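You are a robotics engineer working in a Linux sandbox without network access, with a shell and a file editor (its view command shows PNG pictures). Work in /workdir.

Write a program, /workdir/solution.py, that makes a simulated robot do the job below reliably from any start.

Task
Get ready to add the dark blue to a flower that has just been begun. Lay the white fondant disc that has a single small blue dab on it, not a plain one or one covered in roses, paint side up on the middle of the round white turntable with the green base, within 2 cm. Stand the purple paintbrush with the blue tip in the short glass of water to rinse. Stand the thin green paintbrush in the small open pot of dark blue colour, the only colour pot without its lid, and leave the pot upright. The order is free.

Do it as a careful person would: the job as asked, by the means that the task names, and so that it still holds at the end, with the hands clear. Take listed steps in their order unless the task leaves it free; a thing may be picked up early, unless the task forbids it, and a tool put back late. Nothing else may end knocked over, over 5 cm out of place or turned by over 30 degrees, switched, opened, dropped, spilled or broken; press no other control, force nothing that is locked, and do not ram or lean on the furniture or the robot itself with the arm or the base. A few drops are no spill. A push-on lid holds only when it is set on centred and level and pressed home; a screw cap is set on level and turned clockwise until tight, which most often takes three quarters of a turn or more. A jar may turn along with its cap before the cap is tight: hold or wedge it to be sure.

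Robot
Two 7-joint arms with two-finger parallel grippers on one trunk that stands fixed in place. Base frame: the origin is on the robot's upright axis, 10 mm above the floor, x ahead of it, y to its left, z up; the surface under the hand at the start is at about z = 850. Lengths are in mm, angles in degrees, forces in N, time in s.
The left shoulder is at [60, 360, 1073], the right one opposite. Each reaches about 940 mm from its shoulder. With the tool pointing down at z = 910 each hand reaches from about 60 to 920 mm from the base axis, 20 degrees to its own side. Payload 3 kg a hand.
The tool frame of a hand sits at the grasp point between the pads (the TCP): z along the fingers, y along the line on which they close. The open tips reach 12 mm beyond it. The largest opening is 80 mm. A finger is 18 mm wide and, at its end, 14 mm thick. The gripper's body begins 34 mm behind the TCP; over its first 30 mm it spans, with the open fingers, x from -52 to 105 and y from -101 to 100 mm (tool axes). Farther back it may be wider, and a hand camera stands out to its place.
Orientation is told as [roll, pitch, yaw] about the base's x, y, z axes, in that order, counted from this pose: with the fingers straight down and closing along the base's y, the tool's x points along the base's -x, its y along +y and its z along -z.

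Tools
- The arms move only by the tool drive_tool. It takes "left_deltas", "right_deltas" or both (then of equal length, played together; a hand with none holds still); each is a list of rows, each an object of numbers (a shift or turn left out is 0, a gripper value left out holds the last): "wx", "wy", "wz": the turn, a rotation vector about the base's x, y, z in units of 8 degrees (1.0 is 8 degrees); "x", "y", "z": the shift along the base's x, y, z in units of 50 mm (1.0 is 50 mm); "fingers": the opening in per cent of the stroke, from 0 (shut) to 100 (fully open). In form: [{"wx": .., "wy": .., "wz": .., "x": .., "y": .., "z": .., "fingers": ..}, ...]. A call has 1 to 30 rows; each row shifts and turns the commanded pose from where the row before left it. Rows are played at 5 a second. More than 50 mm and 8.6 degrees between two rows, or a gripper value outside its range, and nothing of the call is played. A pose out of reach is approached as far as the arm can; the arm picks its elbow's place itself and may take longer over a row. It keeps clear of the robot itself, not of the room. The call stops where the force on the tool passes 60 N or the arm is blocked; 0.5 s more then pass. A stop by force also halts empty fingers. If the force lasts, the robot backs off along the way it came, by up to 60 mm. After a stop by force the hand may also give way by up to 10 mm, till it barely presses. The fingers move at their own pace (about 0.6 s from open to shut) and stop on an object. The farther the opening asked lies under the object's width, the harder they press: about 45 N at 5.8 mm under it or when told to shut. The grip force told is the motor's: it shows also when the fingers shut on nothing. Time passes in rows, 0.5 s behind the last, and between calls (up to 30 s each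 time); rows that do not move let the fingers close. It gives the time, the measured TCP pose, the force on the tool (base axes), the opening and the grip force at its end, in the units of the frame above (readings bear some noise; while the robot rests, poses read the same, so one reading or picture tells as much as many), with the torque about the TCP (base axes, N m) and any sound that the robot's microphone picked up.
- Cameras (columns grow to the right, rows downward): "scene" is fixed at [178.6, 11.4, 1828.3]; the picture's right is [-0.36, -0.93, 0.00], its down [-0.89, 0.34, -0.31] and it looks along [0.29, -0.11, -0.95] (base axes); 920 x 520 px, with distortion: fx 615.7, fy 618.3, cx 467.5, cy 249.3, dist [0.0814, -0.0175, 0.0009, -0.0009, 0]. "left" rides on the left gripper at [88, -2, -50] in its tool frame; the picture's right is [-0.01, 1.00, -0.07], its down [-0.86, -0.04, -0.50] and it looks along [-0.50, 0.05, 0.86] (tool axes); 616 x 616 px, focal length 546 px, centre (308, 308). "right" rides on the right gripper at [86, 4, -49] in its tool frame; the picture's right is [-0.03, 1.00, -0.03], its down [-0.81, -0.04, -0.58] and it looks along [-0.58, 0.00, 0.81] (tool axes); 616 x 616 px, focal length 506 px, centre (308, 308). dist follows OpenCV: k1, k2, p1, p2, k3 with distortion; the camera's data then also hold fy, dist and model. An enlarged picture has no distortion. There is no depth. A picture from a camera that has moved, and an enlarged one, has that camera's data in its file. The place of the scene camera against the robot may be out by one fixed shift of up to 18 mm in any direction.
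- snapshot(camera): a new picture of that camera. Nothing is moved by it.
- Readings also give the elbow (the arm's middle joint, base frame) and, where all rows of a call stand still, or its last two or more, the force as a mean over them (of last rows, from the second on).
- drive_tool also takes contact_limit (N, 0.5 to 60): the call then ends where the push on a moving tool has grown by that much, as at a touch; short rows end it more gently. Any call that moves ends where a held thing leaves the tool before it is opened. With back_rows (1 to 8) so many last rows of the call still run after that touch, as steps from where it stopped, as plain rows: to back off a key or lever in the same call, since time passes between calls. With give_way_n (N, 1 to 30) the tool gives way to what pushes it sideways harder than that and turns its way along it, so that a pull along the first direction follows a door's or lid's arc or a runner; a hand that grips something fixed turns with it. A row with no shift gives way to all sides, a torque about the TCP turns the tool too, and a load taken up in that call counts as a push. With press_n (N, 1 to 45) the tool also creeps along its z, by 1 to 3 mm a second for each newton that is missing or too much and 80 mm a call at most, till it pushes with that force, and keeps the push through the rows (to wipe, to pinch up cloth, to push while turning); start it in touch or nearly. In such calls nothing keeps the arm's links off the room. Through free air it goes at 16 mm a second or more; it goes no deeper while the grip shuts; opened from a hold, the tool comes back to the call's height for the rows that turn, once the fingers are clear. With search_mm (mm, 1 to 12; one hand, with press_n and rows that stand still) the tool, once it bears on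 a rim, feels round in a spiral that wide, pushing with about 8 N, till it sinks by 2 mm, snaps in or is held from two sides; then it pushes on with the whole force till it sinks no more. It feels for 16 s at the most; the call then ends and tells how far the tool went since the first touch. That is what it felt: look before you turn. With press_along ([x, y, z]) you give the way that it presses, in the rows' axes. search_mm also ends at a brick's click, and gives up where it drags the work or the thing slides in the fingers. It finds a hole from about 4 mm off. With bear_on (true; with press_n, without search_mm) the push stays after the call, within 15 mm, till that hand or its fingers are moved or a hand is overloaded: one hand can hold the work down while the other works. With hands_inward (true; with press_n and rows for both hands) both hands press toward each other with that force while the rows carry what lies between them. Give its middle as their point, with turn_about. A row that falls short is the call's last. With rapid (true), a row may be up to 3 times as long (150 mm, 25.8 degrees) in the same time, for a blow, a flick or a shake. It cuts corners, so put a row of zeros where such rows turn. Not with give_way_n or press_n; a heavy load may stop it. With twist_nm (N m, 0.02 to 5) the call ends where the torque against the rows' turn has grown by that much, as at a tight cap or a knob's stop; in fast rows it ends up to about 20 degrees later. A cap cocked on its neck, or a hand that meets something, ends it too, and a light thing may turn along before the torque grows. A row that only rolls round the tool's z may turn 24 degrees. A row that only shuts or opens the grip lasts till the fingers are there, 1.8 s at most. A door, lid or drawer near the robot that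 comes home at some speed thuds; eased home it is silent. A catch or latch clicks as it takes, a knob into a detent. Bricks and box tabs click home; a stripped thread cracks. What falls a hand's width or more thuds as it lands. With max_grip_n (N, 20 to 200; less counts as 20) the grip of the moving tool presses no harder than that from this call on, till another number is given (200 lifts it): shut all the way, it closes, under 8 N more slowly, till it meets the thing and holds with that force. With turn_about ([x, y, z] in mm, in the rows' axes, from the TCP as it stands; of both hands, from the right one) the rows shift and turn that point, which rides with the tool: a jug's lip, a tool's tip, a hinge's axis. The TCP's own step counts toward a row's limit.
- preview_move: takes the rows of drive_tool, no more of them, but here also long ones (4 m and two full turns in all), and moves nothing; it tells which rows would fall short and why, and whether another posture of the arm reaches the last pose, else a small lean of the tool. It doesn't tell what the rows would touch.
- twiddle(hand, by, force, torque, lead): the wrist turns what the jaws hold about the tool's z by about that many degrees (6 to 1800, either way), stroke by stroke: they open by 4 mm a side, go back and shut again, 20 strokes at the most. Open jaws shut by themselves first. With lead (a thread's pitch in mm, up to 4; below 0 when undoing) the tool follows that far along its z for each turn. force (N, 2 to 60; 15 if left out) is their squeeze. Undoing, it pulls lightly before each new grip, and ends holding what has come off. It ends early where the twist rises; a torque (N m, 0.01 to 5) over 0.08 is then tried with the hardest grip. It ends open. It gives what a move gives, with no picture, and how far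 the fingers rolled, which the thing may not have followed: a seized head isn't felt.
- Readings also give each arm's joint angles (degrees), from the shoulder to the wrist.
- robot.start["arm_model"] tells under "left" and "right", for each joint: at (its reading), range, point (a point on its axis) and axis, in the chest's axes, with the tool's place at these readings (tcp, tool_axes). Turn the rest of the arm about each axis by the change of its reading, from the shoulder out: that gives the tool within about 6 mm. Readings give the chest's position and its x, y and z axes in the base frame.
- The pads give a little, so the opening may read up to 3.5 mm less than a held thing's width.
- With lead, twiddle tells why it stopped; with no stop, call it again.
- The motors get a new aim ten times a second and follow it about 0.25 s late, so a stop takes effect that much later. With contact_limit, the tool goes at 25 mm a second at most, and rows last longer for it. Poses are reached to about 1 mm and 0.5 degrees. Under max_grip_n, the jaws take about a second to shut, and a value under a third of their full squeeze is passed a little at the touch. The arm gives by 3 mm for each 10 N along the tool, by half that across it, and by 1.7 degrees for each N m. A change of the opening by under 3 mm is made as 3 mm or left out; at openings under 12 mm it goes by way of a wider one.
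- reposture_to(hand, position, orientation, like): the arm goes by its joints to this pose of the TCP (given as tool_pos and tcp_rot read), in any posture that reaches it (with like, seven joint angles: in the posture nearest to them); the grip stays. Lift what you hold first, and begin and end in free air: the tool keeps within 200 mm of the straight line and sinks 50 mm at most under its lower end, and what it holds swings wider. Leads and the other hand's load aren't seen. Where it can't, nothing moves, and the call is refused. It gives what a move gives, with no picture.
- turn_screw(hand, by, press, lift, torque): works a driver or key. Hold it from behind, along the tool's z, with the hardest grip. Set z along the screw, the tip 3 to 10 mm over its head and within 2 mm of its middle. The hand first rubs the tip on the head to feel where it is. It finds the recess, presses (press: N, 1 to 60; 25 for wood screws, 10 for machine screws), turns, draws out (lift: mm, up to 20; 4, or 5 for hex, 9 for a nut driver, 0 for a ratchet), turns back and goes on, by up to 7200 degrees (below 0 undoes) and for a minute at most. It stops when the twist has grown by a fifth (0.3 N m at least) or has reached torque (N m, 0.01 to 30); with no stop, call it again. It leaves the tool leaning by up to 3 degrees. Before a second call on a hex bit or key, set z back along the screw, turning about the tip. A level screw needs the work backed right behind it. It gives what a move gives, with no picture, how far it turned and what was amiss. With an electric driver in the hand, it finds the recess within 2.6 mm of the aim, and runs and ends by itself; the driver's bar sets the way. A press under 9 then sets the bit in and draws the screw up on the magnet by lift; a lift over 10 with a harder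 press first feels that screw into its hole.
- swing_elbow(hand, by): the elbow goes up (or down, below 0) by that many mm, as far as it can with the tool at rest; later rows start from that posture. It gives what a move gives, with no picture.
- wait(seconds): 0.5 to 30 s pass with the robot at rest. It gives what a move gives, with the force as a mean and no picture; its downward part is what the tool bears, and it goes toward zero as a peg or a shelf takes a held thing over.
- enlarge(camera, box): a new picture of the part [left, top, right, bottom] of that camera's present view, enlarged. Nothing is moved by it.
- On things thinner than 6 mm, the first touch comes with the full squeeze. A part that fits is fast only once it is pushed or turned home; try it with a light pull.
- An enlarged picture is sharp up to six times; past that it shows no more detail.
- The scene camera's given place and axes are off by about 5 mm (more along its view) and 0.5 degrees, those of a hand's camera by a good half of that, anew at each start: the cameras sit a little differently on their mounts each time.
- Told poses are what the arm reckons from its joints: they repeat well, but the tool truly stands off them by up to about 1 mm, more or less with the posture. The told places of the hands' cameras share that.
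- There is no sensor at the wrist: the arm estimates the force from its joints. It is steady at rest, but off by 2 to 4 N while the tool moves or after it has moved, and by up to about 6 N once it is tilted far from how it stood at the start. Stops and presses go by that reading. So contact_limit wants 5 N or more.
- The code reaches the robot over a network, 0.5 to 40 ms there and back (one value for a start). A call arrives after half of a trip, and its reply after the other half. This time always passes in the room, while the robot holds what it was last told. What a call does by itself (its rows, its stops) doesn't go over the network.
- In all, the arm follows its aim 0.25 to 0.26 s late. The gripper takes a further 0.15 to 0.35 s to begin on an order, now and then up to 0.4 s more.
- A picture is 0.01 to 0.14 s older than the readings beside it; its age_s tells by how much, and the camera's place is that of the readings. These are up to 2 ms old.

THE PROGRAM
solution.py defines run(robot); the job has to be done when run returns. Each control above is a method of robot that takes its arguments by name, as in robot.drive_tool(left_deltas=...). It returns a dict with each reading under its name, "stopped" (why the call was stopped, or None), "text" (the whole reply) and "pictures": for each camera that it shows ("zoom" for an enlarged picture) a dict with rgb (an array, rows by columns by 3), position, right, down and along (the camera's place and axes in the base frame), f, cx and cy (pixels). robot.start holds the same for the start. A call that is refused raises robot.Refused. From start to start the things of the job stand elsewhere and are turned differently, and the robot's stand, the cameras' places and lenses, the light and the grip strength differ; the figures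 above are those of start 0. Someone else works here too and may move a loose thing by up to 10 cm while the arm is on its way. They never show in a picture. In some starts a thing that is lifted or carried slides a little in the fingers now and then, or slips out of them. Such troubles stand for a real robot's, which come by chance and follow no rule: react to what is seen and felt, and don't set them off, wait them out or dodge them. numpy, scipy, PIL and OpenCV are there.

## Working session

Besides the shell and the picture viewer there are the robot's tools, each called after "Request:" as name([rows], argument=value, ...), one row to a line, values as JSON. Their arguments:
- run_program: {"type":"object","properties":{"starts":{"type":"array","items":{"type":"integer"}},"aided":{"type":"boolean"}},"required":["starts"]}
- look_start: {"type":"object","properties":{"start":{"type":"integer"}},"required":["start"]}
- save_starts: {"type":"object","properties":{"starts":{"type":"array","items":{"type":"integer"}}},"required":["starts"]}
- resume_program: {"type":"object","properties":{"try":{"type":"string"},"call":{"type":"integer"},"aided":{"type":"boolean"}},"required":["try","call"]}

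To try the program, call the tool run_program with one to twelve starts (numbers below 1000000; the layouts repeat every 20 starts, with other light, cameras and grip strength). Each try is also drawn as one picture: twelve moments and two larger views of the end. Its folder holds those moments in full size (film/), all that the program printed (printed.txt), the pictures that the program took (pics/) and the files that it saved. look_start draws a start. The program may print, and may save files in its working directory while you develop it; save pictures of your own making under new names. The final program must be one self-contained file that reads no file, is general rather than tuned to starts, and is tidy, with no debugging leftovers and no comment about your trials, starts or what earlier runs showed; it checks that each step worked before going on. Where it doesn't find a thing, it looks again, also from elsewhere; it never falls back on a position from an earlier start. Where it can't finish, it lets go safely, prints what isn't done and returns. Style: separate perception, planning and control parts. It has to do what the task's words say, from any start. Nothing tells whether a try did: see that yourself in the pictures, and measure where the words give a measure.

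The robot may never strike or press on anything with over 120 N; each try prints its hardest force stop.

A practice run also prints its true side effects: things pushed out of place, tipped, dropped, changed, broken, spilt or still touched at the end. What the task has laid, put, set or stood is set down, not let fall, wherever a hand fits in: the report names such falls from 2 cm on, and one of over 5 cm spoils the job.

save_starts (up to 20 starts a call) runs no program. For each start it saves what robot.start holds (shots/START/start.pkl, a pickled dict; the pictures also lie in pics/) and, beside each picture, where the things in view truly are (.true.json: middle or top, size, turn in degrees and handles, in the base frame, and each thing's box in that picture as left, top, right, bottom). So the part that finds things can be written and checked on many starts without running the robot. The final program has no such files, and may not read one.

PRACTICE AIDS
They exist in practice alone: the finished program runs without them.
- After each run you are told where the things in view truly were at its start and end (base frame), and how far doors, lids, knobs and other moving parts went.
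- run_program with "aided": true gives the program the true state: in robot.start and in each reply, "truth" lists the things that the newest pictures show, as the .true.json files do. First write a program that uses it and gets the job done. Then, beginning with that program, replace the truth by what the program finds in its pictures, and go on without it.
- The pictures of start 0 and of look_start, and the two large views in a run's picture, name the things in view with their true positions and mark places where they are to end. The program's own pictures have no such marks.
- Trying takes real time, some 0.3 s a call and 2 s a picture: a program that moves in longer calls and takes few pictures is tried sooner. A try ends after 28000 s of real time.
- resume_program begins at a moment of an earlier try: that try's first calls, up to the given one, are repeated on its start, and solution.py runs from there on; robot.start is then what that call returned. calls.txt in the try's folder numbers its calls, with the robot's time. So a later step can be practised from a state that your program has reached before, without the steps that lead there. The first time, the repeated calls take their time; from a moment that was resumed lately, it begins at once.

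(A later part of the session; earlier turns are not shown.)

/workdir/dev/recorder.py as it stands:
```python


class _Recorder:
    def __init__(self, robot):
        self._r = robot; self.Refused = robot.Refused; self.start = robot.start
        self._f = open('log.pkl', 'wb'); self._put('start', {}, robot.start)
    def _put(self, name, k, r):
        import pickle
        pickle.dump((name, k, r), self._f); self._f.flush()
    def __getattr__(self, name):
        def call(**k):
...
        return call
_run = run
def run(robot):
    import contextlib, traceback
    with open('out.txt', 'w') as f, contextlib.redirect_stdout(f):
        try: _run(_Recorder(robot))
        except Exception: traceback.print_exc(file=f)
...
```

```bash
            choices += [Choice(cost, hand, pose, thing) for cost, pose, thing in zip(costs, poses, lying)]
        return cheapest(choices)

    def brush_order(self, kinds):
        """The order in which the first brush, once it stands, hinders the second least."""
        def cost(order):
            layout = replace(self.layout, things=dict(self.layout.things))
            planner, total = Planner(self.arms, self.mounts, self.upper_sight, layout), 0.0
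            for kind in order:
                known = kind in layout.things and DESTINATION[kind] in layout.things
                choice = known and planner.grasp_for(layout.things[kind], planner.delivery)
                total += choice.cost if choice else 20.0
                if choice:
                    layout.things[kind] = choice.outcome
            return total

        return list(min(itertools.permutations(kinds), key=cost)) if len(kinds) > 1 else list(kinds)

E
sed -i 's/^from scipy.spatial.transform/from scipy.spatial import distance\nfrom scipy.spatial.transform/' src/00_head.py
python3 - <<'E'
import re
p='/workdir/src/30_find.py';s=open(p).read()
s=re.sub(r'\bdistance\b','off_centre',s);open(p,'w').write(s)
p='/workdir/src/10_geometry.py';s=open(p).read()
s=s.replace('backed(self, distance)','backed(self, by)').replace('-distance * self','-by * self');open(p,'w').write(s)
E
cat > src/60_control.py <<'E'

# =============================================================================
# Control
# =============================================================================

class Trouble(Exception):
    """A step did not work out."""


class Rig:
    """The robot's moves, grips and pictures, in terms of poses."""

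    ROWS_PER_SECOND = 5
    TOUCH_FORCE = 6.0
    GUARD_FORCE = 9.0
    SOFT_GRIP = 5.0          # holds fondant without denting it
    FONDANT_STIFFNESS = 2.0  # newtons for each millimetre of squeeze

    def __init__(self, robot):
        self.robot = robot
        self.reading = robot.start
        self.calibration = Calibration()

    def pose(self, hand):
        attitude = Rotation.from_euler("xyz", self.reading[hand + "_tcp_rot"], degrees=True).as_matrix()
        return Pose(np.array(self.reading[hand + "_tool_pos"], float), attitude @ TOOL_DOWN)

    def opening(self, hand):
        return self.reading[hand + "_gripper_width"]

    def grip_force(self, hand):
        return self.reading[hand + "_finger_force"]

    def view(self, camera, picture=None):
        picture = picture or self.robot.snapshot(camera=camera)["pictures"][camera]
        hand = (self.pose(camera), self.opening(camera)) if camera in HANDS else ()
        return self.calibration.apply(View(camera, picture, *hand))

    def drive(self, hand, rows, **options):
        """Play the rows; tell why they stopped early, if they did."""
        for first in range(0, len(rows), 30):
            try:
                self.reading = self.robot.drive_tool(**{hand + "_deltas": rows[first:first + 30]}, **options)
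            except self.robot.Refused as refusal:
                raise Trouble(f"a move was refused: {refusal}") from refusal
            if self.reading["stopped"]:
                return self.reading["stopped"]
        return None

    @staticmethod
    def rows_through(poses):
        steps = [np.r_[(b.origin - a.origin) / 50, turn_between(a.axes, b.axes) / 8] for a, b in zip(poses, poses[1:])]
        return [dict(zip(("x", "y", "z", "wx", "wy", "wz"), step.tolist())) for step in steps]

    def move(self, hand, arm, way, speed, guarded=False):
        """Go through the poses, easing in and out of each leg, and check the arrival."""
        poses = [self.pose(hand)]
        for end in way:
            length, turning = np.linalg.norm(end.origin - poses[-1].origin), arm.turning(poses[-1], end)
            if length > 0.2 or turning > 0.3:
                count = int(max(length * self.ROWS_PER_SECOND / speed, turning / min(8.0, 2 + speed / 30))) + 1
                paces = np.r_[0.5, np.ones(count - 1), 0.5]
                poses += arm.between(poses[-1], end, np.cumsum(paces) / count)
        options = {"contact_limit": self.GUARD_FORCE} if guarded else {}
        stopped = self.drive(hand, self.rows_through(poses) + [{}], **options)
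        now = self.pose(hand)
        if np.linalg.norm(now.origin - way[-1].origin) > 3.5 or np.linalg.norm(turn_between(now.axes, way[-1].axes)) > 2.5:
            raise Trouble(stopped or f"the {hand} hand fell short of its pose")

    def touch_down(self, hand, z):
        """Creep down until the fingers touch, which has to be at about that height of the tool."""
        pace = 0.6
        for _ in range(3):
            count = max(1, int((self.pose(hand).origin[2] - z + 6) / pace))
            touched = self.drive(hand, [{"z": -pace / 50}] * count, contact_limit=self.TOUCH_FORCE)
            over = self.pose(hand).origin[2] - z
            if over < -4.5 and not touched:
                raise Trouble("the fingers met nothing where a surface was expected")
            if over < 2.5:
                return
        raise Trouble("the fingers met something on the way down")

    def nudge_up(self, hand, by):
        self.drive(hand, [{"z": by / 50}])

    def set_opening(self, hand, opening):
        self.drive(hand, [{"fingers": float(np.clip(100 * opening / FULL_OPENING, 0, 100))}] + [{}] * 3)

    def grip_firmly(self, hand):
        self.set_opening(hand, 0)

    def grip_softly(self, hand, width):
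        """Close by feel on something soft.  The jaws make no step under 3 mm, so each try starts wider."""
        opening = width - 2.2
        for _ in range(4):
            self.set_opening(hand, opening + 4.5)
            self.set_opening(hand, opening)
            missing = self.SOFT_GRIP - self.grip_force(hand)
            if missing < 1.6:
                return
            opening -= missing / self.FONDANT_STIFFNESS

E
cat > src/70_job.py <<'E'

# =============================================================================
# The job
# =============================================================================

@dataclass
class Hold:
    """What the working hand holds, in its tool frame: as it was taken, and as it sits now."""
    grasp: Pose
    taken: object
    thing: object
    trace: Trace = None


class Job:
    """One hand works at a time while the other rests."""

    TRIES = 7

    def __init__(self, robot):
        self.rig = Rig(robot)
        self.layout = Layout()
        self.hand = None
        self.hold = None
        start = robot.start
        chest = Pose(np.array(start["chest position"], float), np.array(start["chest axes"], float).T)
        self.arms = {hand: Arm(start["arm_model"][hand], chest) for hand in HANDS}
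        self.first_views = {hand: self.rig.view(hand, start["pictures"][hand]) for hand in HANDS}
        self.planner = self.make_planner()

    def make_planner(self):
        views = {hand: self.rig.calibration.apply(view) for hand, view in self.first_views.items()}
        mounts = {hand: view.tool.inverse() @ view.pose for hand, view in views.items()}
        upper_sight = {hand: np.degrees(np.arctan2(view.middle[1], view.focal[1])) for hand, view in views.items()}
        return Planner(self.arms, mounts, upper_sight, self.layout)

    # ---- moving

    @property
    def pose(self):
        return self.rig.pose(self.hand)

    @property
    def held(self):
        return self.hold.thing if self.hold else None

    def move(self, *way, speed=60, guarded=False):
        self.rig.move(self.hand, self.arms[self.hand], way, speed, guarded)
        self.check_hold()

    def travel(self, end):
        way = self.planner.way(self.hand, self.pose, end, self.rig.opening(self.hand), self.held)
        self.move(*way, speed=120 if self.hold else 220)

    def use(self, hand):
        if self.hand not in (None, hand):
            self.travel(self.planner.rest(self.hand))
        self.hand = hand

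    def check_hold(self):
        if self.hold and (self.rig.grip_force(self.hand) < 0.8 or self.rig.opening(self.hand) < 2.5):
            self.layout.things[self.held.kind] = lost = self.held.carried(self.pose)
            self.layout.things[lost.kind] = lost.carried(Pose((self.layout.table_z - lost.foot_z) * UP, np.eye(3)))
            self.hold = None
            raise Trouble(f"the {lost.kind.name} is not in the fingers")

    def withdraw(self):
        """After trouble: note whether the load is still there, and rise clear of the table's things."""
        with suppress(Trouble):
            self.check_hold()
        if self.hand and self.pose.origin[2] < self.layout.table_z + 110:
            with suppress(Trouble):
                self.move(Pose(at_height(self.pose.origin, self.layout.table_z + 115), self.pose.axes))

    # ---- looking

    def own_view(self, past_load=True):
        view = self.rig.view(self.hand)
        if self.hold and past_load:
            outline = self.held.carried(self.hold.grasp).balls()[:, :3]
            margins = box_corners([(-5, 5)] * 3 if isinstance(self.held, Brush) else [(-2, 2)] * 3)
            view.hide(self.pose.to_base(self.hold.grasp.to_local(outline)[:, None] + margins).reshape(-1, 3))
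        return view

    def survey_views(self, variant):
        views = []
        for hand in [self.hand] if self.hold else HANDS:
            self.use(hand)
            for pose in self.planner.survey(hand, variant):
                with suppress(Trouble):
                    self.travel(pose)
                views.append(self.own_view())
        if not self.hold:
            self.use(None)
        return views + [self.rig.view("scene")]

    def survey(self):
        """Calibrate the cameras on the table and find everything on it."""
        for hand in sorted(HANDS, key=lambda hand: abs(self.rig.pose(hand).origin[1]), reverse=True):
            self.use(hand)
        self.use(None)
        views = self.survey_views(0)
        if not self.rig.calibration.fit(views):
            views += self.survey_views(1)
            if not self.rig.calibration.fit(views):
                raise Trouble("the views of the table do not agree")
        self.planner = self.make_planner()
        layout = self.layout
        layout.table_z = self.rig.calibration.table_z
        for kind in itertools.chain(*DESTINATION.items()):
            for thing in find_in_all(views, kind, layout.table_z)[:1]:
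                layout.things[kind] = thing
        others = [thing for kind in (PLAIN_DISC, *OTHER_BRUSHES) for thing in find_in_all(views, kind, layout.table_z)]
        layout.others = [other for other in others
                         if all(level_gap(other.centre, thing.centre) > 15 for thing in layout.things.values())]
        layout.set_relief(*relief(views, layout.table_z))

    def look_at(self, target, unlike=()):
        """A close view of a point, by the hand that is best placed for it."""
        choices = []
        for hand in [self.hand] if self.hold else HANDS:
            choice = self.planner.look(hand, self.rig.pose(hand), target, self.rig.opening(hand), self.held, unlike)
            choices.append(choice and replace(choice, cost=choice.cost + (hand != self.hand)))
        choice = cheapest(choices)
        if not choice:
            return self.rig.view("scene")
        self.use(choice.hand)
        self.travel(choice.pose)
        view = self.own_view()
        self.note_moves(view)
        return view

    def note_moves(self, view):
        """Follow the tall things, should someone have moved them."""
        for kind in (GLASS, POT, TURNTABLE):
            known = self.layout.things.get(kind)
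            found = [thing for thing in find(view, kind, self.layout.table_z) if thing.score > 0.8]
            if found and not (known and any(thing.same_as(known, 8) for thing in found)):
                if not known or found[0].same_as(known, 130):
                    self.layout.things[kind] = found[0]

    def sightings(self, views, kind):
        """Things of that kind in the views; what can be carried may also lie on the turntable."""
        found = find_in_all(views, kind, self.layout.table_z)
        turntable = self.layout.things.get(TURNTABLE)
        if turntable and kind in DESTINATION:
            found = [thing for thing in find_in_all(views, kind, turntable.centre[2])
                     if level_gap(thing.centre, turntable.centre) < TURNTABLE.radius] + found
        return found

    def leads(self, kind):
        """Places worth a close look: where the thing was last seen, then what wider views turn up."""
        if kind in self.layout.things:
            yield self.layout.things[kind]
        yield from self.sightings([self.rig.view("scene")], kind)[:2]
        for variant in (0, 1, 2):
            yield from self.sightings(self.survey_views(variant), kind)[:2]

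    def locate(self, kind):
        """Find the thing anew, from close by and in the middle of the picture."""
        for lead in self.leads(kind):
            target, eyes = lead.centre, []
            for _ in range(3):
                view = self.look_at(target, eyes)
                found = self.sightings([view], kind)
                if not found:
                    eyes.append(view.pose.origin)
                    if len(eyes) == 2:
                        break
                    continue
                self.layout.things[kind] = thing = min(found, key=lambda thing: level_gap(thing.centre, target))
                if level_gap(thing.centre, target) < 30:
                    return thing
                target = thing.centre
        self.layout.things.pop(kind, None)
        raise NotFound(f"the {kind.name} is nowhere to be seen")

    # ---- taking

    def choose_grasp(self, thing):
        planner = self.planner
        choice = planner.grasp_for(thing, planner.delivery) or planner.grasp_for(thing, planner.set_aside)
        if not choice:
            raise Trouble(f"there is no clear way to take the {thing.kind.name}")
        return choice

    def offset_in_sight(self, thing):
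        """How far the thing under the hand lies from where it is thought to."""
        view = self.own_view()
        if isinstance(thing, Brush):
            trace = trace_handle(view, thing)
            offset = trace and trace.collar - thing.collar
        else:
            ring = fit_ring(view, DISC, thing.centre, reach=5, least_seen=0.3)
            offset = ring.centre - thing.centre if ring and ring.score > 0.6 else None
        if offset is None or np.linalg.norm(offset) > 8:
            raise Trouble(f"the {thing.kind.name} is not under the hand")
        return offset

    def take(self, kind):
        if DESTINATION[kind] not in self.layout.things:
            self.locate(DESTINATION[kind])
        if kind in self.layout.things:
            with suppress(Trouble):
                self.use(self.choose_grasp(self.layout.things[kind]).hand)
        thing = self.locate(kind)
        choice = self.choose_grasp(thing)
        self.use(choice.hand)
        grasp = choice.pose
        self.rig.set_opening(self.hand, self.planner.opening_for(kind))
        self.travel(grasp.shifted(Planner.HOVER * UP))
        for height in (14, 2.5):
            offset = self.offset_in_sight(thing)
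            thing, grasp = thing.carried(Pose(offset, np.eye(3))), grasp.shifted(offset)
            self.move(grasp.shifted(height * UP), speed=min(25, 5 + 2 * height), guarded=True)
        self.rig.touch_down(self.hand, grasp.origin[2])
        self.rig.nudge_up(self.hand, 0.4)
        thing = thing.carried(Pose(self.offset_in_sight(thing), np.eye(3)))
        self.hold = self.grip_disc(thing) if kind is DISC else self.grip_brush(thing)
        del self.layout.things[kind]
        self.move(self.pose.shifted(20 * UP), speed=30)

    def grip_disc(self, disc):
        self.rig.grip_softly(self.hand, 2 * DISC.radius)
        if self.rig.grip_force(self.hand) < 2:
            self.rig.set_opening(self.hand, FULL_OPENING)
            raise Trouble("the fingers did not close on the disc")
        held = Round(DISC, self.pose.to_local(disc.centre) * [1, 0, 1])
        return Hold(self.pose, held, held)

    def grip_brush(self, brush):
        self.rig.grip_firmly(self.hand)
        held = brush.carried(self.pose.inverse())
        held = replace(held, collar=held.collar * [1, 0, 1], way=unit(held.way * [1, 0, 1]))
        trace = self.trace_in_hand(held) if 2.5 < self.rig.opening(self.hand) < 11 else None
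        if not trace:
            self.rig.set_opening(self.hand, Planner.BRUSH_OPENING)
            raise Trouble(f"the fingers did not close on the {brush.kind.name}")
        held = replace(held, collar=held.collar + held.way * ((trace.collar - held.collar) @ held.way))
        return Hold(self.pose, held, held, trace)

    def trace_in_hand(self, held):
        trace = trace_handle(self.own_view(past_load=False), held.carried(self.pose))
        return trace and replace(trace, collar=self.pose.to_local(trace.collar))

    def review_brush(self):
        """See how the brush sits in the fingers now; tell how far its tip is from where it was thought to be."""
        hold = self.hold
        trace = self.trace_in_hand(hold.taken)
        if not trace:
            raise Trouble(f"the {hold.taken.kind.name} can't be made out in the fingers")
        grip = hold.taken.collar + hold.taken.way * (([-7, 0, 10] - hold.taken.collar) @ hold.taken.way)
        before = hold.thing
        hold.thing = slipped_brush(self.planner.mounts[self.hand].origin, grip, hold.taken, hold.trace, trace)
        return np.linalg.norm(hold.thing.tip - before.tip)

    # ---- putting

    def lay(self, pose):
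        """From above the pose: set the held thing down flat, let go and rise."""
        self.move(pose.shifted(12 * UP), speed=25, guarded=True)
        self.move(pose.shifted(3 * UP), speed=10, guarded=True)
        self.rig.touch_down(self.hand, pose.origin[2])
        self.rig.nudge_up(self.hand, 0.6)
        self.let_go(self.held.carried(self.pose))
        self.move(self.pose.shifted(Planner.HOVER * UP), speed=40)

    def let_go(self, outcome):
        self.hold = None
        self.layout.things[outcome.kind] = outcome
        self.rig.set_opening(self.hand, self.planner.opening_for(outcome.kind))

    def set_aside(self):
        choice = self.planner.set_aside(self.hand, self.hold.grasp, self.held)
        pose = choice.pose if choice else self.hold.grasp
        self.travel(pose.shifted(Planner.HOVER * UP))
        self.lay(pose)

    def choose_delivery(self):
        choice = self.planner.delivery(self.hand, self.hold.grasp, self.held)
        if not choice:
            name = self.held.kind.name
            self.set_aside()
            raise Trouble(f"the {name} was laid down to be taken anew")
        return choice

    def rim_is_there(self, place, least_seen):
        """Whether the place's rim shows where it should; None if too little of it is in view."""
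        ring = fit_ring(self.own_view(), place.kind, place.centre, reach=4, least_seen=least_seen)
        return ring and ring.score > 0.5 and ring.same_as(place, 6)

    def deliver_disc(self, look_first):
        if look_first:
            self.locate(TURNTABLE)
        pose = self.choose_delivery().pose
        self.travel(pose.shifted(Planner.HOVER * UP))
        if not self.rim_is_there(self.layout.things[TURNTABLE], 0.15) and not look_first:
            raise Trouble("the turntable's rim does not show under the hand")
        self.lay(pose)

    def deliver_brush(self):
        vessel = self.locate(DESTINATION[self.held.kind])
        self.review_brush()
        choice = self.choose_delivery()
        towards = bearing(-choice.outcome.way)
        over, down = self.planner.inserted(self.held, vessel, towards)
        self.travel(over.shifted(25 * UP))
        for _ in range(3):
            self.move(over, speed=40)
            if self.review_brush() < 2:
                break
            over, down = self.planner.inserted(self.held, vessel, towards)
        try:
            if self.rim_is_there(vessel, 0.4) is False:
                raise Trouble(f"the {vessel.kind.name} is not under the brush")
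            self.move(down, speed=20, guarded=True)
            if not self.rim_is_there(vessel, 0.25):
                raise Trouble(f"the {vessel.kind.name} is not round the brush")
        except Trouble:
            with suppress(Trouble):
                self.move(over, over.shifted(25 * UP), speed=40)
            raise
        self.let_go(choice.outcome)
        self.move(self.pose.backed(Planner.HOVER), speed=50)

    # ---- checking

    def is_done(self, kind):
        place = self.locate(DESTINATION[kind])
        views = [self.own_view()]
        for _ in range(2):
            if kind is DISC:
                found = [disc for disc in find(views[-1], DISC, place.centre[2]) if disc.same_as(place, 12)]
                thing = found[0] if found else None
            if kind is not DISC or not thing:
                views.append(self.look_at(place.centre, [view.pose.origin for view in views]))
            if kind is not DISC:
                thing = find_standing_brush(views[-2:], kind, place)
            if thing:
                self.layout.things[kind] = thing
                return True
        return False

    # ---- the whole

    def bring(self, kind):
        """Take the thing to its destination, trying again while that does not show to have worked."""
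        for _ in range(self.TRIES):
            try:
                carrying_on = self.hold is not None
                if not carrying_on:
                    self.take(kind)
                if kind is DISC:
                    self.deliver_disc(look_first=carrying_on)
                else:
                    self.deliver_brush()
                if self.is_done(kind):
                    return
                print(f"{kind.name}: it does not show in its place")
            except Trouble as trouble:
                print(f"{kind.name}: {trouble}")
                self.withdraw()
                if isinstance(trouble, NotFound):
                    break
        if self.hold:
            self.set_aside()

    def work(self):
        """Do the job; return the kinds of the things that are not in place."""
        self.survey()
        undone = list(DESTINATION)
        for _ in range(2):
            if DISC in undone:
                self.bring(DISC)
            for kind in self.planner.brush_order([kind for kind in undone if kind is not DISC]):
                self.bring(kind)
            undone = [kind for kind in DESTINATION if not self.is_done(kind)]
            if not undone:
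                break
        self.use(None)
        return undone


def run(robot):
    undone = Job(robot).work()
    for kind in undone:
        print(f"Not done: the {kind.name} is not in its place at the {DESTINATION[kind].name}.")
    if not undone:
        print("Done.")
E
python3 - <<'E'
p='/workdir/src/60_control.py';s=open(p).read()
s=s.replace('''class Rig:''','''class NotFound(Trouble):
    """A thing was looked for everywhere in vain."""


class Rig:''');open(p,'w').write(s)
p='/workdir/src/70_job.py';s=open(p).read()
s=s.replace("return ring and ring.score > 0.5 and ring.same_as(place, 6)","return ring and bool(ring.score > 0.5 and ring.same_as(place, 6))");open(p,'w').write(s)
E
cat > dev/tracer.py <<'E'


def _short(x):
    if isinstance(x, Choice): return f'Choice({x.cost:.2f},{x.hand},{_short(x.pose)})'
    if isinstance(x, Pose):
        l, y = lean_and_yaw(x.axes); return f'P{x.origin.round(1).tolist()} tilt{np.linalg.norm(l):.0f} yaw{y:.0f}'
    if isinstance(x, Round): return f'{x.kind.name}{x.centre.round(1).tolist()} s{x.score:.2f}'
    if isinstance(x, Brush): return f'{x.kind.name}{x.centre.round(1).tolist()} way{x.way.round(2).tolist()} s{x.score:.2f}'
    if isinstance(x, (RoundKind, BrushKind)): return x.name
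    if isinstance(x, Trace): return f'Trace({x.collar.round(1).tolist()},{x.breadth:.2f})'
    if isinstance(x, Hold): return f'Hold({_short(x.thing)} tip{x.thing.tip.round(1).tolist()})'
    if isinstance(x, (np.ndarray, float)): return str(np.round(x, 1).tolist())
    if isinstance(x, (list, tuple)): return '[' + ','.join(_short(i) for i in x) + ']'
    return str(x) if x is None or isinstance(x, (str, int, bool, np.bool_)) else ''
_state = {'n': 0, 'clock': 0}
def _traced(name, f):
    def g(*a, **k):
        try: r = f(*a, **k)
        except Trouble as e:
            print(f"  #{_state['n']} {_state['clock']} {name} RAISED {str(e)[:150]}"); raise
        print(f"  #{_state['n']} {_state['clock']} {name}({' '.join(_short(i) for i in a[1:2])[:14]}) -> {_short(r)}"); return r
    return g
for _n in 'locate choose_grasp offset_in_sight grip_disc grip_brush trace_in_hand review_brush review_disc choose_delivery rim_is_there is_done set_aside let_go survey'.split():
    if hasattr(Job, _n): setattr(Job, _n, _traced(_n, getattr(Job, _n)))
find_standing_brush = _traced('standing', find_standing_brush)
E
sed -i "s/r = getattr(self._r, name)(\*\*k); self._put(name, k, r); return r/r = getattr(self._r, name)(**k); self._put(name, k, r); _state['n'] += 1; _state['clock'] = r.get('clock', _state['clock']); return r/" dev/recorder.py
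sed -i "s/print(open('out.txt').read()\[-150:\])/print(''.join(l[:160] for l in open('out.txt') if not l.startswith('  #'))[-700:])/" dev/recorder.py
cat > dev/build.sh <<'E'
cd /workdir; cat src/*.py > solution.py; [ "$1" = log ] && cat dev/tracer.py dev/recorder.py >> solution.py; python3 -c "import ast;ast.parse(open('/workdir/solution.py').read())"; wc -l solution.py
E
sh dev/build.sh log
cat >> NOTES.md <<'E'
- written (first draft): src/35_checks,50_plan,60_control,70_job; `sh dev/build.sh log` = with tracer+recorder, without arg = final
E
cd dev; cat > t6.py <<'E'
from cal import *
import json
exec(open('tracer.py').read().split('_state =')[0],S.__dict__)
class Rb: pass
def job_for(s):
    r=Rb();r.start=pickle.load(open(f'../shots/{s}/start.pkl','rb'));J=S.Job(r)
    T={}
    for t in json.load(open(f'../shots/{s}/pics/000_scene.true.json'))['things']:T.setdefault(t['name'],t)
    z=J.layout.table_z=T['water glass']['foot_top_z'][0]
    for k,n in [(S.DISC,'part-painted topper'),(S.TURNTABLE,'turntable plate'),(S.GLASS,'water glass'),(S.POT,'gel colour pot')]:
        J.layout.things[k]=S.Round(k,S.at_height(T[n]['centre'],z+k.height))
    for k,n in [(S.PURPLE_BRUSH,'purple paintbrush'),(S.GREEN_BRUSH,'green liner brush')]:
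        u=-S.heading(T[n]['yaw']);J.layout.things[k]=S.Brush(k,S.at_height(T[n]['centre'],z+3.7)+u*(k.handle-k.head)/2,u)
    if 'plain topper' in T:J.layout.others.append(S.Round(S.PLAIN_DISC,S.at_height(T['plain topper']['centre'],z+4)))
    return J
if __name__=='__main__':
  for s in range(20):
    J=job_for(s);P=J.planner;t0=time.time();o=[]
    for k in [S.DISC,None,None]:
        if k is None:
            if len(o)==1: order=P.brush_order([S.PURPLE_BRUSH,S.GREEN_BRUSH])
            k=order[len(o)-1]
        th=J.layout.things[k];c=P.grasp_for(th,P.delivery)
        if not c:o.append(k.name+' NONE');continue
        l,y=S.lean_and_yaw(c.pose.axes)
        o.append(f'{k.name[:4]} {c.hand[0]} c{c.cost:.1f} tilt{np.linalg.norm(l):.0f} yaw{y:.0f}'+(f' g{S.level_gap(th.tip,c.pose.origin):.0f} to{S.bearing(-c.outcome.way):.0f}' if k is not S.DISC else ''));J.layout.things[k]=c.outcome
    print(s,f'{time.time()-t0:.1f}s',' | '.join(o))
E
python3 t6.py
```

```text
1744 solution.py
0 3.3s dabb r c0.1 tilt0 yaw-162 | gree l c0.4 tilt30 yaw-90 g91 to-120 | purp r c0.8 tilt36 yaw-57 g104 to-20
1 3.2s dabb r c0.2 tilt0 yaw-0 | purp r c0.7 tilt36 yaw-57 g104 to-20 | gree l c0.4 tilt30 yaw-91 g91 to160
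2 1.9s dabb r c0.0 tilt0 yaw-168 | purp r c7.4 tilt5 yaw-59 g92 to140 | gree l c0.0 tilt30 yaw-92 g91 to-100
3 1.4s dabb r c0.0 tilt0 yaw-0 | gree l c0.2 tilt30 yaw-89 g91 to-140 | purp r c1.5 tilt30 yaw-56 g127 to120
4 2.4s dabb r c0.0 tilt0 yaw-0 | purp r c0.6 tilt36 yaw-52 g104 to-20 | gree l c0.2 tilt30 yaw-85 g91 to-160
5 2.3s dabb r c0.1 tilt0 yaw-0 | purp r c0.5 tilt36 yaw-57 g104 to-40 | gree l c0.1 tilt30 yaw-91 g91 to-140
6 1.3s dabb r c0.0 tilt0 yaw-0 | purp r c2.3 tilt5 yaw-51 g122 to120 | gree l c1.1 tilt36 yaw-85 g128 to-80
7 1.3s dabb r c0.1 tilt0 yaw48 | purp r c1.5 tilt30 yaw-59 g115 to-60 | gree l c0.0 tilt30 yaw-93 g91 to-100
8 1.7s dabb r c0.0 tilt0 yaw66 | purp r c1.6 tilt36 yaw-60 g122 to-20 | gree l c0.4 tilt30 yaw-93 g91 to180
9 1.4s dabb r c0.2 tilt0 yaw72 | purp r c1.1 tilt36 yaw-59 g122 to-20 | gree l c0.1 tilt30 yaw-92 g91 to-120
10 1.4s dabb r c0.3 tilt0 yaw114 | purp r c1.8 tilt5 yaw-60 g110 to40 | gree l c0.1 tilt30 yaw-93 g91 to-120
11 2.6s dabb r c0.2 tilt0 yaw24 | purp r c0.7 tilt36 yaw-60 g104 to-20 | gree l c0.6 tilt22 yaw-93 g79 to-140
12 1.4s dabb r c0.2 tilt0 yaw-132 | gree l c0.2 tilt30 yaw-85 g91 to-100 | purp r c0.8 tilt30 yaw-52 g121 to-20
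13 4.8s dabb r c0.0 tilt0 yaw114 | purp r c1.2 tilt36 yaw-56 g104 to-20 | gree l c0.6 tilt30 yaw-89 g91 to140
14 2.2s dabb r c0.0 tilt0 yaw30 | purp r c0.6 tilt36 yaw-59 g104 to-40 | gree l c0.1 tilt30 yaw-92 g91 to-120
15 1.9s dabb r c0.3 tilt0 yaw48 | gree l c0.2 tilt30 yaw-86 g91 to-120 | purp r c1.4 tilt30 yaw-53 g115 to120
16 2.9s dabb r c0.0 tilt0 yaw30 | gree l c0.6 tilt22 yaw-86 g73 to-100 | purp r c1.1 tilt30 yaw-53 g103 to0
17 1.2s dabb r c0.0 tilt0 yaw42 | purple brush NONE | gree l c0.2 tilt30 yaw-84 g91 to-160
18 1.7s dabb r c0.1 tilt0 yaw-0 | purp r c1.6 tilt22 yaw-60 g115 to60 | gree l c0.1 tilt30 yaw-94 g91 to-120
19 1.8s dabb r c0.1 tilt0 yaw114 | purp r c0.5 tilt30 yaw-60 g103 to-60 | gree l c0.0 tilt30 yaw-93 g91 to-100
```

```bash
cd /workdir && ls -la src dev && wc -l src/*.py && cat dev/build.sh
```

```text
dev:
total 144
drwxr-xr-x 2 agent agent  4096 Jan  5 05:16 .
drwxr-xr-x 9 agent agent  4096 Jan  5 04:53 ..
-rw-r--r-- 1 agent agent 78649 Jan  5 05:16 _all.py
-rw-r--r-- 1 agent agent  1605 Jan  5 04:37 base.py
-rw-r--r-- 1 agent agent   199 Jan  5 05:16 build.sh
-rw-r--r-- 1 agent agent  1288 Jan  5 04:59 cal.py
-rw-r--r-- 1 agent agent   783 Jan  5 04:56 lib.py
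-rw-r--r-- 1 agent agent   761 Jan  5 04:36 mont.py
-rw-r--r-- 1 agent agent   847 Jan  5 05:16 recorder.py
-rw-r--r-- 1 agent agent   307 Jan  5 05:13 spy.py
-rw-r--r-- 1 agent agent  1507 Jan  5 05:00 t1.py
-rw-r--r-- 1 agent agent  1847 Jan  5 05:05 t2.py
-rw-r--r-- 1 agent agent   973 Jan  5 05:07 t3.py
-rw-r--r-- 1 agent agent  1278 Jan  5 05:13 t4.py
-rw-r--r-- 1 agent agent   594 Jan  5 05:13 t5.py
-rw-r--r-- 1 agent agent  1625 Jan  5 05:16 t6.py
-rw-r--r-- 1 agent agent  1645 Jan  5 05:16 tracer.py

src:
total 112
drwxr-xr-x 2 agent agent  4096 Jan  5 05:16 .
drwxr-xr-x 9 agent agent  4096 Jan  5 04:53 ..
-rw-r--r-- 1 agent agent   628 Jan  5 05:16 00_head.py
-rw-r--r-- 1 agent agent  3656 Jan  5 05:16 10_geometry.py
-rw-r--r-- 1 agent agent  3192 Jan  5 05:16 15_things.py
-rw-r--r-- 1 agent agent  8723 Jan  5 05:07 20_view.py
-rw-r--r-- 1 agent agent 14487 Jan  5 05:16 30_find.py
-rw-r--r-- 1 agent agent  4250 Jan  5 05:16 35_checks.py
-rw-r--r-- 1 agent agent  4237 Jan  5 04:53 40_arm.py
-rw-r--r-- 1 agent agent 17818 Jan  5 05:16 50_plan.py
-rw-r--r-- 1 agent agent  4604 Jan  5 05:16 60_control.py
-rw-r--r-- 1 agent agent 17054 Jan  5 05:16 70_job.py
   17 src/00_head.py
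  130 src/10_geometry.py
   97 src/15_things.py
  193 src/20_view.py
  286 src/30_find.py
   85 src/35_checks.py
   79 src/40_arm.py
  317 src/50_plan.py
  106 src/60_control.py
  389 src/70_job.py
 1699 total
cd /workdir; cat src/*.py > solution.py; [ "$1" = log ] && cat dev/tracer.py dev/recorder.py >> solution.py; python3 -c "import ast;ast.parse(open('/workdir/solution.py').read())"; wc -l solution.py
```

```bash
cd /workdir && cat src/00_head.py src/10_geometry.py src/15_things.py src/20_view.py
```

```text
"""Lay the dabbed fondant disc on the turntable, stand the purple brush in the
water glass and the green brush in the open colour pot.

Parts: geometry, perception (calibration and finding things), planning (arm
model, clearances, choice of grasps), control (moves and grips) and the job,
which looks, acts, checks and tries again.  Lengths are in mm, angles in degrees.
"""
import itertools
from dataclasses import dataclass, field, replace
from functools import cached_property

import cv2
import numpy as np
from scipy import ndimage, optimize
from scipy.spatial import distance
from scipy.spatial.transform import Rotation


# =============================================================================
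# Geometry
# =============================================================================

UP = np.array([0.0, 0.0, 1.0])
TOOL_DOWN = np.diag([-1.0, 1.0, -1.0])
HANDS = ("left", "right")


def unit(v):
    return v / np.linalg.norm(v, axis=-1, keepdims=True)


def sin(angle):
    return np.sin(np.radians(angle))


def cos(angle):
    return np.cos(np.radians(angle))


def heading(angle):
    """The level unit vector(s) at that angle from the base's x."""
    return np.stack([cos(angle), sin(angle), np.zeros(np.shape(angle))], -1)


def bearing(v):
    return np.degrees(np.arctan2(v[..., 1], v[..., 0]))


def wrap(angle):
    return (angle + 180.0) % 360.0 - 180.0


def level_gap(a, b):
    return np.linalg.norm((np.asarray(a)[..., :2] - np.asarray(b)[..., :2]), axis=-1)


def at_height(point, z):
    return np.array([point[0], point[1], z], float)


def turn(vector):
    """The rotation matrix of a rotation vector."""
    return Rotation.from_rotvec(vector, degrees=True).as_matrix()


def turn_between(start, end):
    return Rotation.from_matrix(end @ np.swapaxes(start, -1, -2)).as_rotvec(degrees=True)


def axes_from(x, z):
    return np.column_stack([x, np.cross(z, x), z])


def tool_axes(lean, yaw):
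    """The tool pointing down, turned by yaw, then leant by a level rotation vector."""
    return turn(lean) @ turn(UP * yaw) @ TOOL_DOWN


def lean_and_yaw(axes):
    """The inverse of tool_axes, for one orientation or a stack of them."""
    side = np.cross(-UP, axes[..., 2])
    size = np.linalg.norm(side, axis=-1, keepdims=True)
    lean = side / np.maximum(size, 1e-9) * np.degrees(np.arctan2(size, -axes[..., 2:, 2]))
    return lean, bearing(-(turn(-lean) @ axes)[..., 0])


def box_corners(box):
    return np.array(list(itertools.product(*box)), float)


def ring_points(centre, radii, count=120):
    """Points on level circles, as an array of angles by radii."""
    return centre + heading(np.arange(count) * 360 / count)[:, None] * np.reshape(radii, (-1, 1))


def as_balls(points, radius):
    return np.column_stack([points, np.broadcast_to(radius, len(points))])


@dataclass
class Pose:
    """A frame: its origin and its axes (as columns)."""
    origin: np.ndarray
    axes: np.ndarray

    def to_base(self, points):
        return np.asarray(points) @ self.axes.T + self.origin

    def to_local(self, points):
        return (np.asarray(points) - self.origin) @ self.axes

    def shifted(self, shift):
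        return Pose(self.origin + shift, self.axes)

    def backed(self, by):
        """This pose drawn back along its own z."""
        return self.shifted(-by * self.axes[:, 2])

    def inverse(self):
        return Pose(-self.origin @ self.axes, self.axes.T)

    def __matmul__(self, other):
        return Pose(self.to_base(other.origin), self.axes @ other.axes)


# The hand as boxes ((x from, to), (y from, to), (z from, to)) in the tool frame.
FINGER_REACH = 12.0
FINGER_HALF_WIDTH = 9.0
FULL_OPENING = 80.0
HAND_BODY = (
    ((-22, 22), (-102, 102), (-60, -34)),
    ((-32, 32), (-104, 104), (-110, -60)),
    ((-53, -22), (-19, 19), (-90, -47)),
    ((74, 118), (-24, 24), (-90, -46)),
    ((22, 80), (-10, 10), (-105, -70)),
    ((-46, 46), (-92, 92), (-155, -105)),
)


def finger_boxes(opening):
    boxes = []
    for side in (-1, 1):
        for thickness, half_width, z in ((14, FINGER_HALF_WIDTH, (-8, FINGER_REACH)), (27, 11, (-34, -8))):
            y = sorted((side * opening / 2, side * (opening / 2 + thickness)))
            boxes.append(((-half_width, half_width), tuple(y), z))
    return boxes


# =============================================================================
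# The things of the job
# =============================================================================

@dataclass(frozen=True)
class RoundKind:
    name: str
    radius: float        # of the circle that shows at its top
    height: float
    girth: float         # its largest radius
    floor: float = 0.0   # of a vessel: the height of its bottom inside


@dataclass(frozen=True)
class BrushKind:
    name: str
    hue: float           # the direction of the handle's tint (see View.tint)
    bristle_hue: float
    head: float          # the length of ferrule and bristles
    handle: float = 114.5


BLUE, ORANGE = 142.0, -58.0
DISC = RoundKind("dabbed disc", 34.5, 4.0, 35.5)
PLAIN_DISC = replace(DISC, name="other disc")
TURNTABLE = RoundKind("turntable", 79.0, 50.0, 80.0)
GLASS = RoundKind("water glass", 33.7, 80.0, 35.5, floor=8.0)
POT = RoundKind("open colour pot", 13.5, 36.0, 18.0, floor=3.0)
PURPLE_BRUSH = BrushKind("purple brush", 43.0, BLUE, 35.0)
GREEN_BRUSH = BrushKind("green brush", -154.0, ORANGE, 38.0)
OTHER_BRUSHES = (BrushKind("pink brush", 18.0, ORANGE, 44.0), BrushKind("orange brush", ORANGE, ORANGE, 40.0))
BRUSH_RADIUS = 3.7
DESTINATION = {DISC: TURNTABLE, PURPLE_BRUSH: GLASS, GREEN_BRUSH: POT}


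@dataclass
class Round:
    """A round thing, told by the middle of its top."""
    kind: RoundKind
    centre: np.ndarray
    score: float = 1.0

    @property
    def foot_z(self):
        return self.centre[2] - self.kind.height

    def carried(self, pose):
        return replace(self, centre=pose.to_base(self.centre))

    def same_as(self, other, within):
        return level_gap(self.centre, other.centre) < within

    def balls(self):
        """Its top and wall as rows of x, y, z, radius."""
        circles = [(self.kind.girth, depth) for depth in np.arange(0, self.kind.height, 16)]
        circles += [(radius, 0) for radius in np.arange(self.kind.girth - 16, 0, -16)]
        return as_balls(np.concatenate([ring_points(self.centre - depth * UP, radius, int(radius * 0.7) + 3)[:, 0]
                                        for radius, depth in circles]), 0.5)


@dataclass
class Brush:
    """A brush, told by its collar (where handle and ferrule meet) and the way to its tip."""
    kind: BrushKind
    collar: np.ndarray
    way: np.ndarray
    score: float = 1.0

    def point(self, from_tip):
        return self.collar + np.multiply.outer(self.kind.head - np.asarray(from_tip), self.way)

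    @property
    def length(self):
        return self.kind.head + self.kind.handle

    @property
    def tip(self):
        return self.point(0)

    @property
    def centre(self):
        return self.point(self.length / 2)

    @property
    def foot_z(self):
        return self.centre[2] - BRUSH_RADIUS

    def carried(self, pose):
        return replace(self, collar=pose.to_base(self.collar), way=pose.axes @ self.way)

    def same_as(self, other, within):
        return level_gap(self.centre, other.centre) < within and self.way @ other.way > 0.9

    def balls(self):
        return as_balls(self.point(np.linspace(0, self.length, 20)), BRUSH_RADIUS)


# =============================================================================
# Perception: pictures and calibration
# =============================================================================

@dataclass
class Grid:
    """A level raster in the base frame: rows run along x, columns along y."""
    x: tuple
    y: tuple
    cell: float

    @classmethod
    def around(cls, point, reach, cell):
        return cls((point[0] - reach, point[0] + reach), (point[1] - reach, point[1] + reach), cell)

    @property
    def shape(self):
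        return tuple(int((high - low) / self.cell) + 1 for low, high in (self.x, self.y))

    def place(self, row, column, z):
        x, y = self.x[0] + row * self.cell, self.y[0] + column * self.cell
        return np.stack(np.broadcast_arrays(x, y, z), -1).astype(float)

    def points(self, z):
        return self.place(*np.indices(self.shape), z)


WORK_AREA = Grid((210, 930), (-580, 540), 1.25)
ROUGH_TABLE_Z = 855.0


class View:
    """One picture, its camera's place, and which of its pixels the fingers leave free."""

    def __init__(self, camera, picture, tool=None, opening=None):
        self.camera = camera
        self.tool = tool
        self.rgb = np.asarray(picture["rgb"], np.float32) + 4.0
        self.light = np.log(self.rgb.mean(2))
        axes = np.column_stack([picture["right"], picture["down"], picture["along"]])
        self.told = Pose(np.array(picture["position"], float), Rotation.from_matrix(axes).as_matrix())
        self.pose = self.told
        self.focal = np.array([picture["f"], picture.get("fy", picture["f"])], float)
        self.middle = np.array([picture["cx"], picture["cy"]], float) - 0.5
        self.distortion = np.array(picture.get("dist", np.zeros(5)), float)
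        self.white = np.ones(3, np.float32)
        self.free = np.ones(self.light.shape, np.float32)
        if tool is not None:
            for box in finger_boxes(opening):
                self.hide(tool.to_base(box_corners(np.array(box) + [-3, 3])))

    def hide(self, points):
        hull = cv2.convexHull(np.clip(self.project(points), -5000, 5000).astype(np.int32))
        cv2.fillConvexPoly(self.free, hull, 0.0)

    def correct(self, offset):
        """Shift (first three numbers) and turn (last three) the camera in its own axes."""
        self.pose = self.told @ Pose(offset[:3], turn(offset[3:]))

    def project(self, points):
        local = self.pose.to_local(points)
        flat = local[..., :2] / np.maximum(local[..., 2:], 1.0)
        if self.distortion.any():
            k1, k2, p1, p2, k3 = self.distortion
            r2 = np.minimum((flat ** 2).sum(-1, keepdims=True), 2.0)
            tangential = np.array([p2, p1])
            flat = flat * (1 + r2 * (k1 + r2 * (k2 + r2 * k3)) + 2 * flat @ tangential[:, None]) + r2 * tangential
        return flat * self.focal + self.middle

    def rays(self, pixels):
        flat = (np.reshape(pixels, (-1, 2)) - self.middle) / self.focal
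        if self.distortion.any():
            flat = cv2.undistortPoints(flat[:, None], np.eye(3), self.distortion)[:, 0]
        return unit(np.column_stack([flat, np.ones(len(flat))]) @ self.pose.axes.T)

    def on_plane(self, pixels, z):
        rays = self.rays(pixels)
        return self.pose.origin + rays * ((z - self.pose.origin[2]) / rays[:, 2:])

    def sample(self, image, points):
        """The image's values at a 2-D array of points, and where these are in view."""
        pixels = np.clip(self.project(points), -99, 9999).astype(np.float32)
        values = cv2.remap(image, pixels, None, cv2.INTER_LINEAR, borderMode=cv2.BORDER_REPLICATE)
        return values, cv2.remap(self.free, pixels, None, cv2.INTER_LINEAR) > 0.99

    def sees(self, points):
        return self.sample(self.free, np.reshape(points, (1, -1, 3)))[1][0]

    def footprint(self, z, cell):
        """The part of the work area at that height which this view takes in."""
        spots = replace(WORK_AREA, cell=20).points(z).reshape(-1, 3)
        spots = spots[self.sees(spots)]
        if not len(spots):
            return Grid.around(self.pose.origin, 100, cell)
        low, high = spots.min(0) - 40, spots.max(0) + 40
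        return Grid((low[0], high[0]), (low[1], high[1]), cell)

    def pixel_size(self, point):
        return self.pose.to_local(point)[2] / self.focal[0]

    @cached_property
    def tint(self):
        """Red and blue against green, as logarithms; zero is the colour of the table."""
        logs = np.log(cv2.GaussianBlur(self.rgb, (0, 0), 0.8) / self.white)
        return logs[..., [0, 2]] - logs[..., [1]]


def blurred(image, sigma):
    return cv2.GaussianBlur(image, (0, 0), sigma)


def shrunk(mask, cells):
    return cv2.erode(mask.astype(np.uint8), np.ones((2 * cells + 1,) * 2, np.uint8)) > 0


def peak_offset(before, at, after):
    """Where a parabola through three equally spaced values peaks, from the middle one."""
    return np.clip(0.5 * (before - after) / np.minimum(before - 2 * at + after, -1e-9), -1, 1)


def match_table(views, table_z, search):
    """Pixels that show the same spot of the table's pattern, for every pair of views."""
    grid = replace(WORK_AREA, cell=1.5)
    half, reach = 16, int(search / grid.cell)
    plans = []
    for view in views:
        light, seen = view.sample(view.light, grid.points(table_z))
        plans.append((blurred(light, 0.8) - blurred(light, 6), shrunk(seen, half)))
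    edge = half + reach
    spots = list(itertools.product(*(range(edge, size - edge, 24) for size in grid.shape)))
    matches = []
    for a, b in itertools.combinations(range(len(views)), 2):
        found = []
        for row, column in spots:
            if not (plans[a][1][row, column] and plans[b][1][row, column]):
                continue
            patch = plans[a][0][row - half:row + half + 1, column - half:column + half + 1]
            window = plans[b][0][row - edge:row + edge + 1, column - edge:column + edge + 1]
            fit = cv2.matchTemplate(window, patch, cv2.TM_CCOEFF_NORMED)
            r, c = np.unravel_index(fit.argmax(), fit.shape)
            if fit[r, c] > 0.85 and 0 < r < 2 * reach and 0 < c < 2 * reach:
                found.append((row, column, row + r - reach + peak_offset(*fit[r - 1:r + 2, c]),
                              column + c - reach + peak_offset(*fit[r, c - 1:c + 2])))
        if found:
            cells = np.array(found).T
            matches.append((views[a], views[a].project(grid.place(*cells[:2], table_z)),
                            views[b], views[b].project(grid.place(*cells[2:], table_z))))
    return matches


@dataclass
class Calibration:
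    """The table's height, and each camera's true seat and colour cast."""
    table_z: float = ROUGH_TABLE_Z
    offsets: dict = field(default_factory=dict)
    whites: dict = field(default_factory=dict)

    def apply(self, view):
        view.correct(self.offsets.get(view.camera, np.zeros(6)))
        view.white = self.whites.get(view.camera, view.white)
        return view

    def fit(self, views):
        """Adjust until the table's pattern agrees in all views; tell whether it then does."""
        cameras = sorted({view.camera for view in views})
        spread = np.concatenate([[15] * 3 + [1] * 3 if name == "scene" else [3, 3, 6] + [0.5] * 3 for name in cameras])

        def misses(values, matches):
            self.table_z = values[0]
            self.offsets = dict(zip(cameras, values[1:].reshape(-1, 6)))
            for view in views:
                self.apply(view)
            gaps = [(a.on_plane(in_a, self.table_z) - b.on_plane(in_b, self.table_z))[:, :2].ravel()
                    for a, in_a, b, in_b in matches]
            return np.concatenate(gaps + [0.3 * values[1:] / spread])

        values = np.r_[self.table_z, np.zeros(len(spread))]
        misses(values, [])
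        for search, tolerance in ((42, 3.0), (9, 0.5), (5, 0.25)):
            matches = match_table(views, self.table_z, search)
            values = optimize.least_squares(misses, values, args=(matches,), loss="cauchy", f_scale=tolerance,
                                            x_scale=np.r_[10, spread], max_nfev=40).x
            left_over = np.abs(misses(values, matches))
        spots = replace(WORK_AREA, x=(350, 750), y=(-400, 400), cell=5).points(self.table_z)
        for name in cameras:
            samples = [view.sample(view.rgb, spots) for view in views if view.camera == name]
            colours = np.concatenate([rgb[seen] for rgb, seen in samples])
            self.whites[name] = np.median(colours / colours[:, 1:2], 0)
        for view in views:
            self.apply(view)
        return len(left_over) > 200 and np.median(left_over) < 0.8
```

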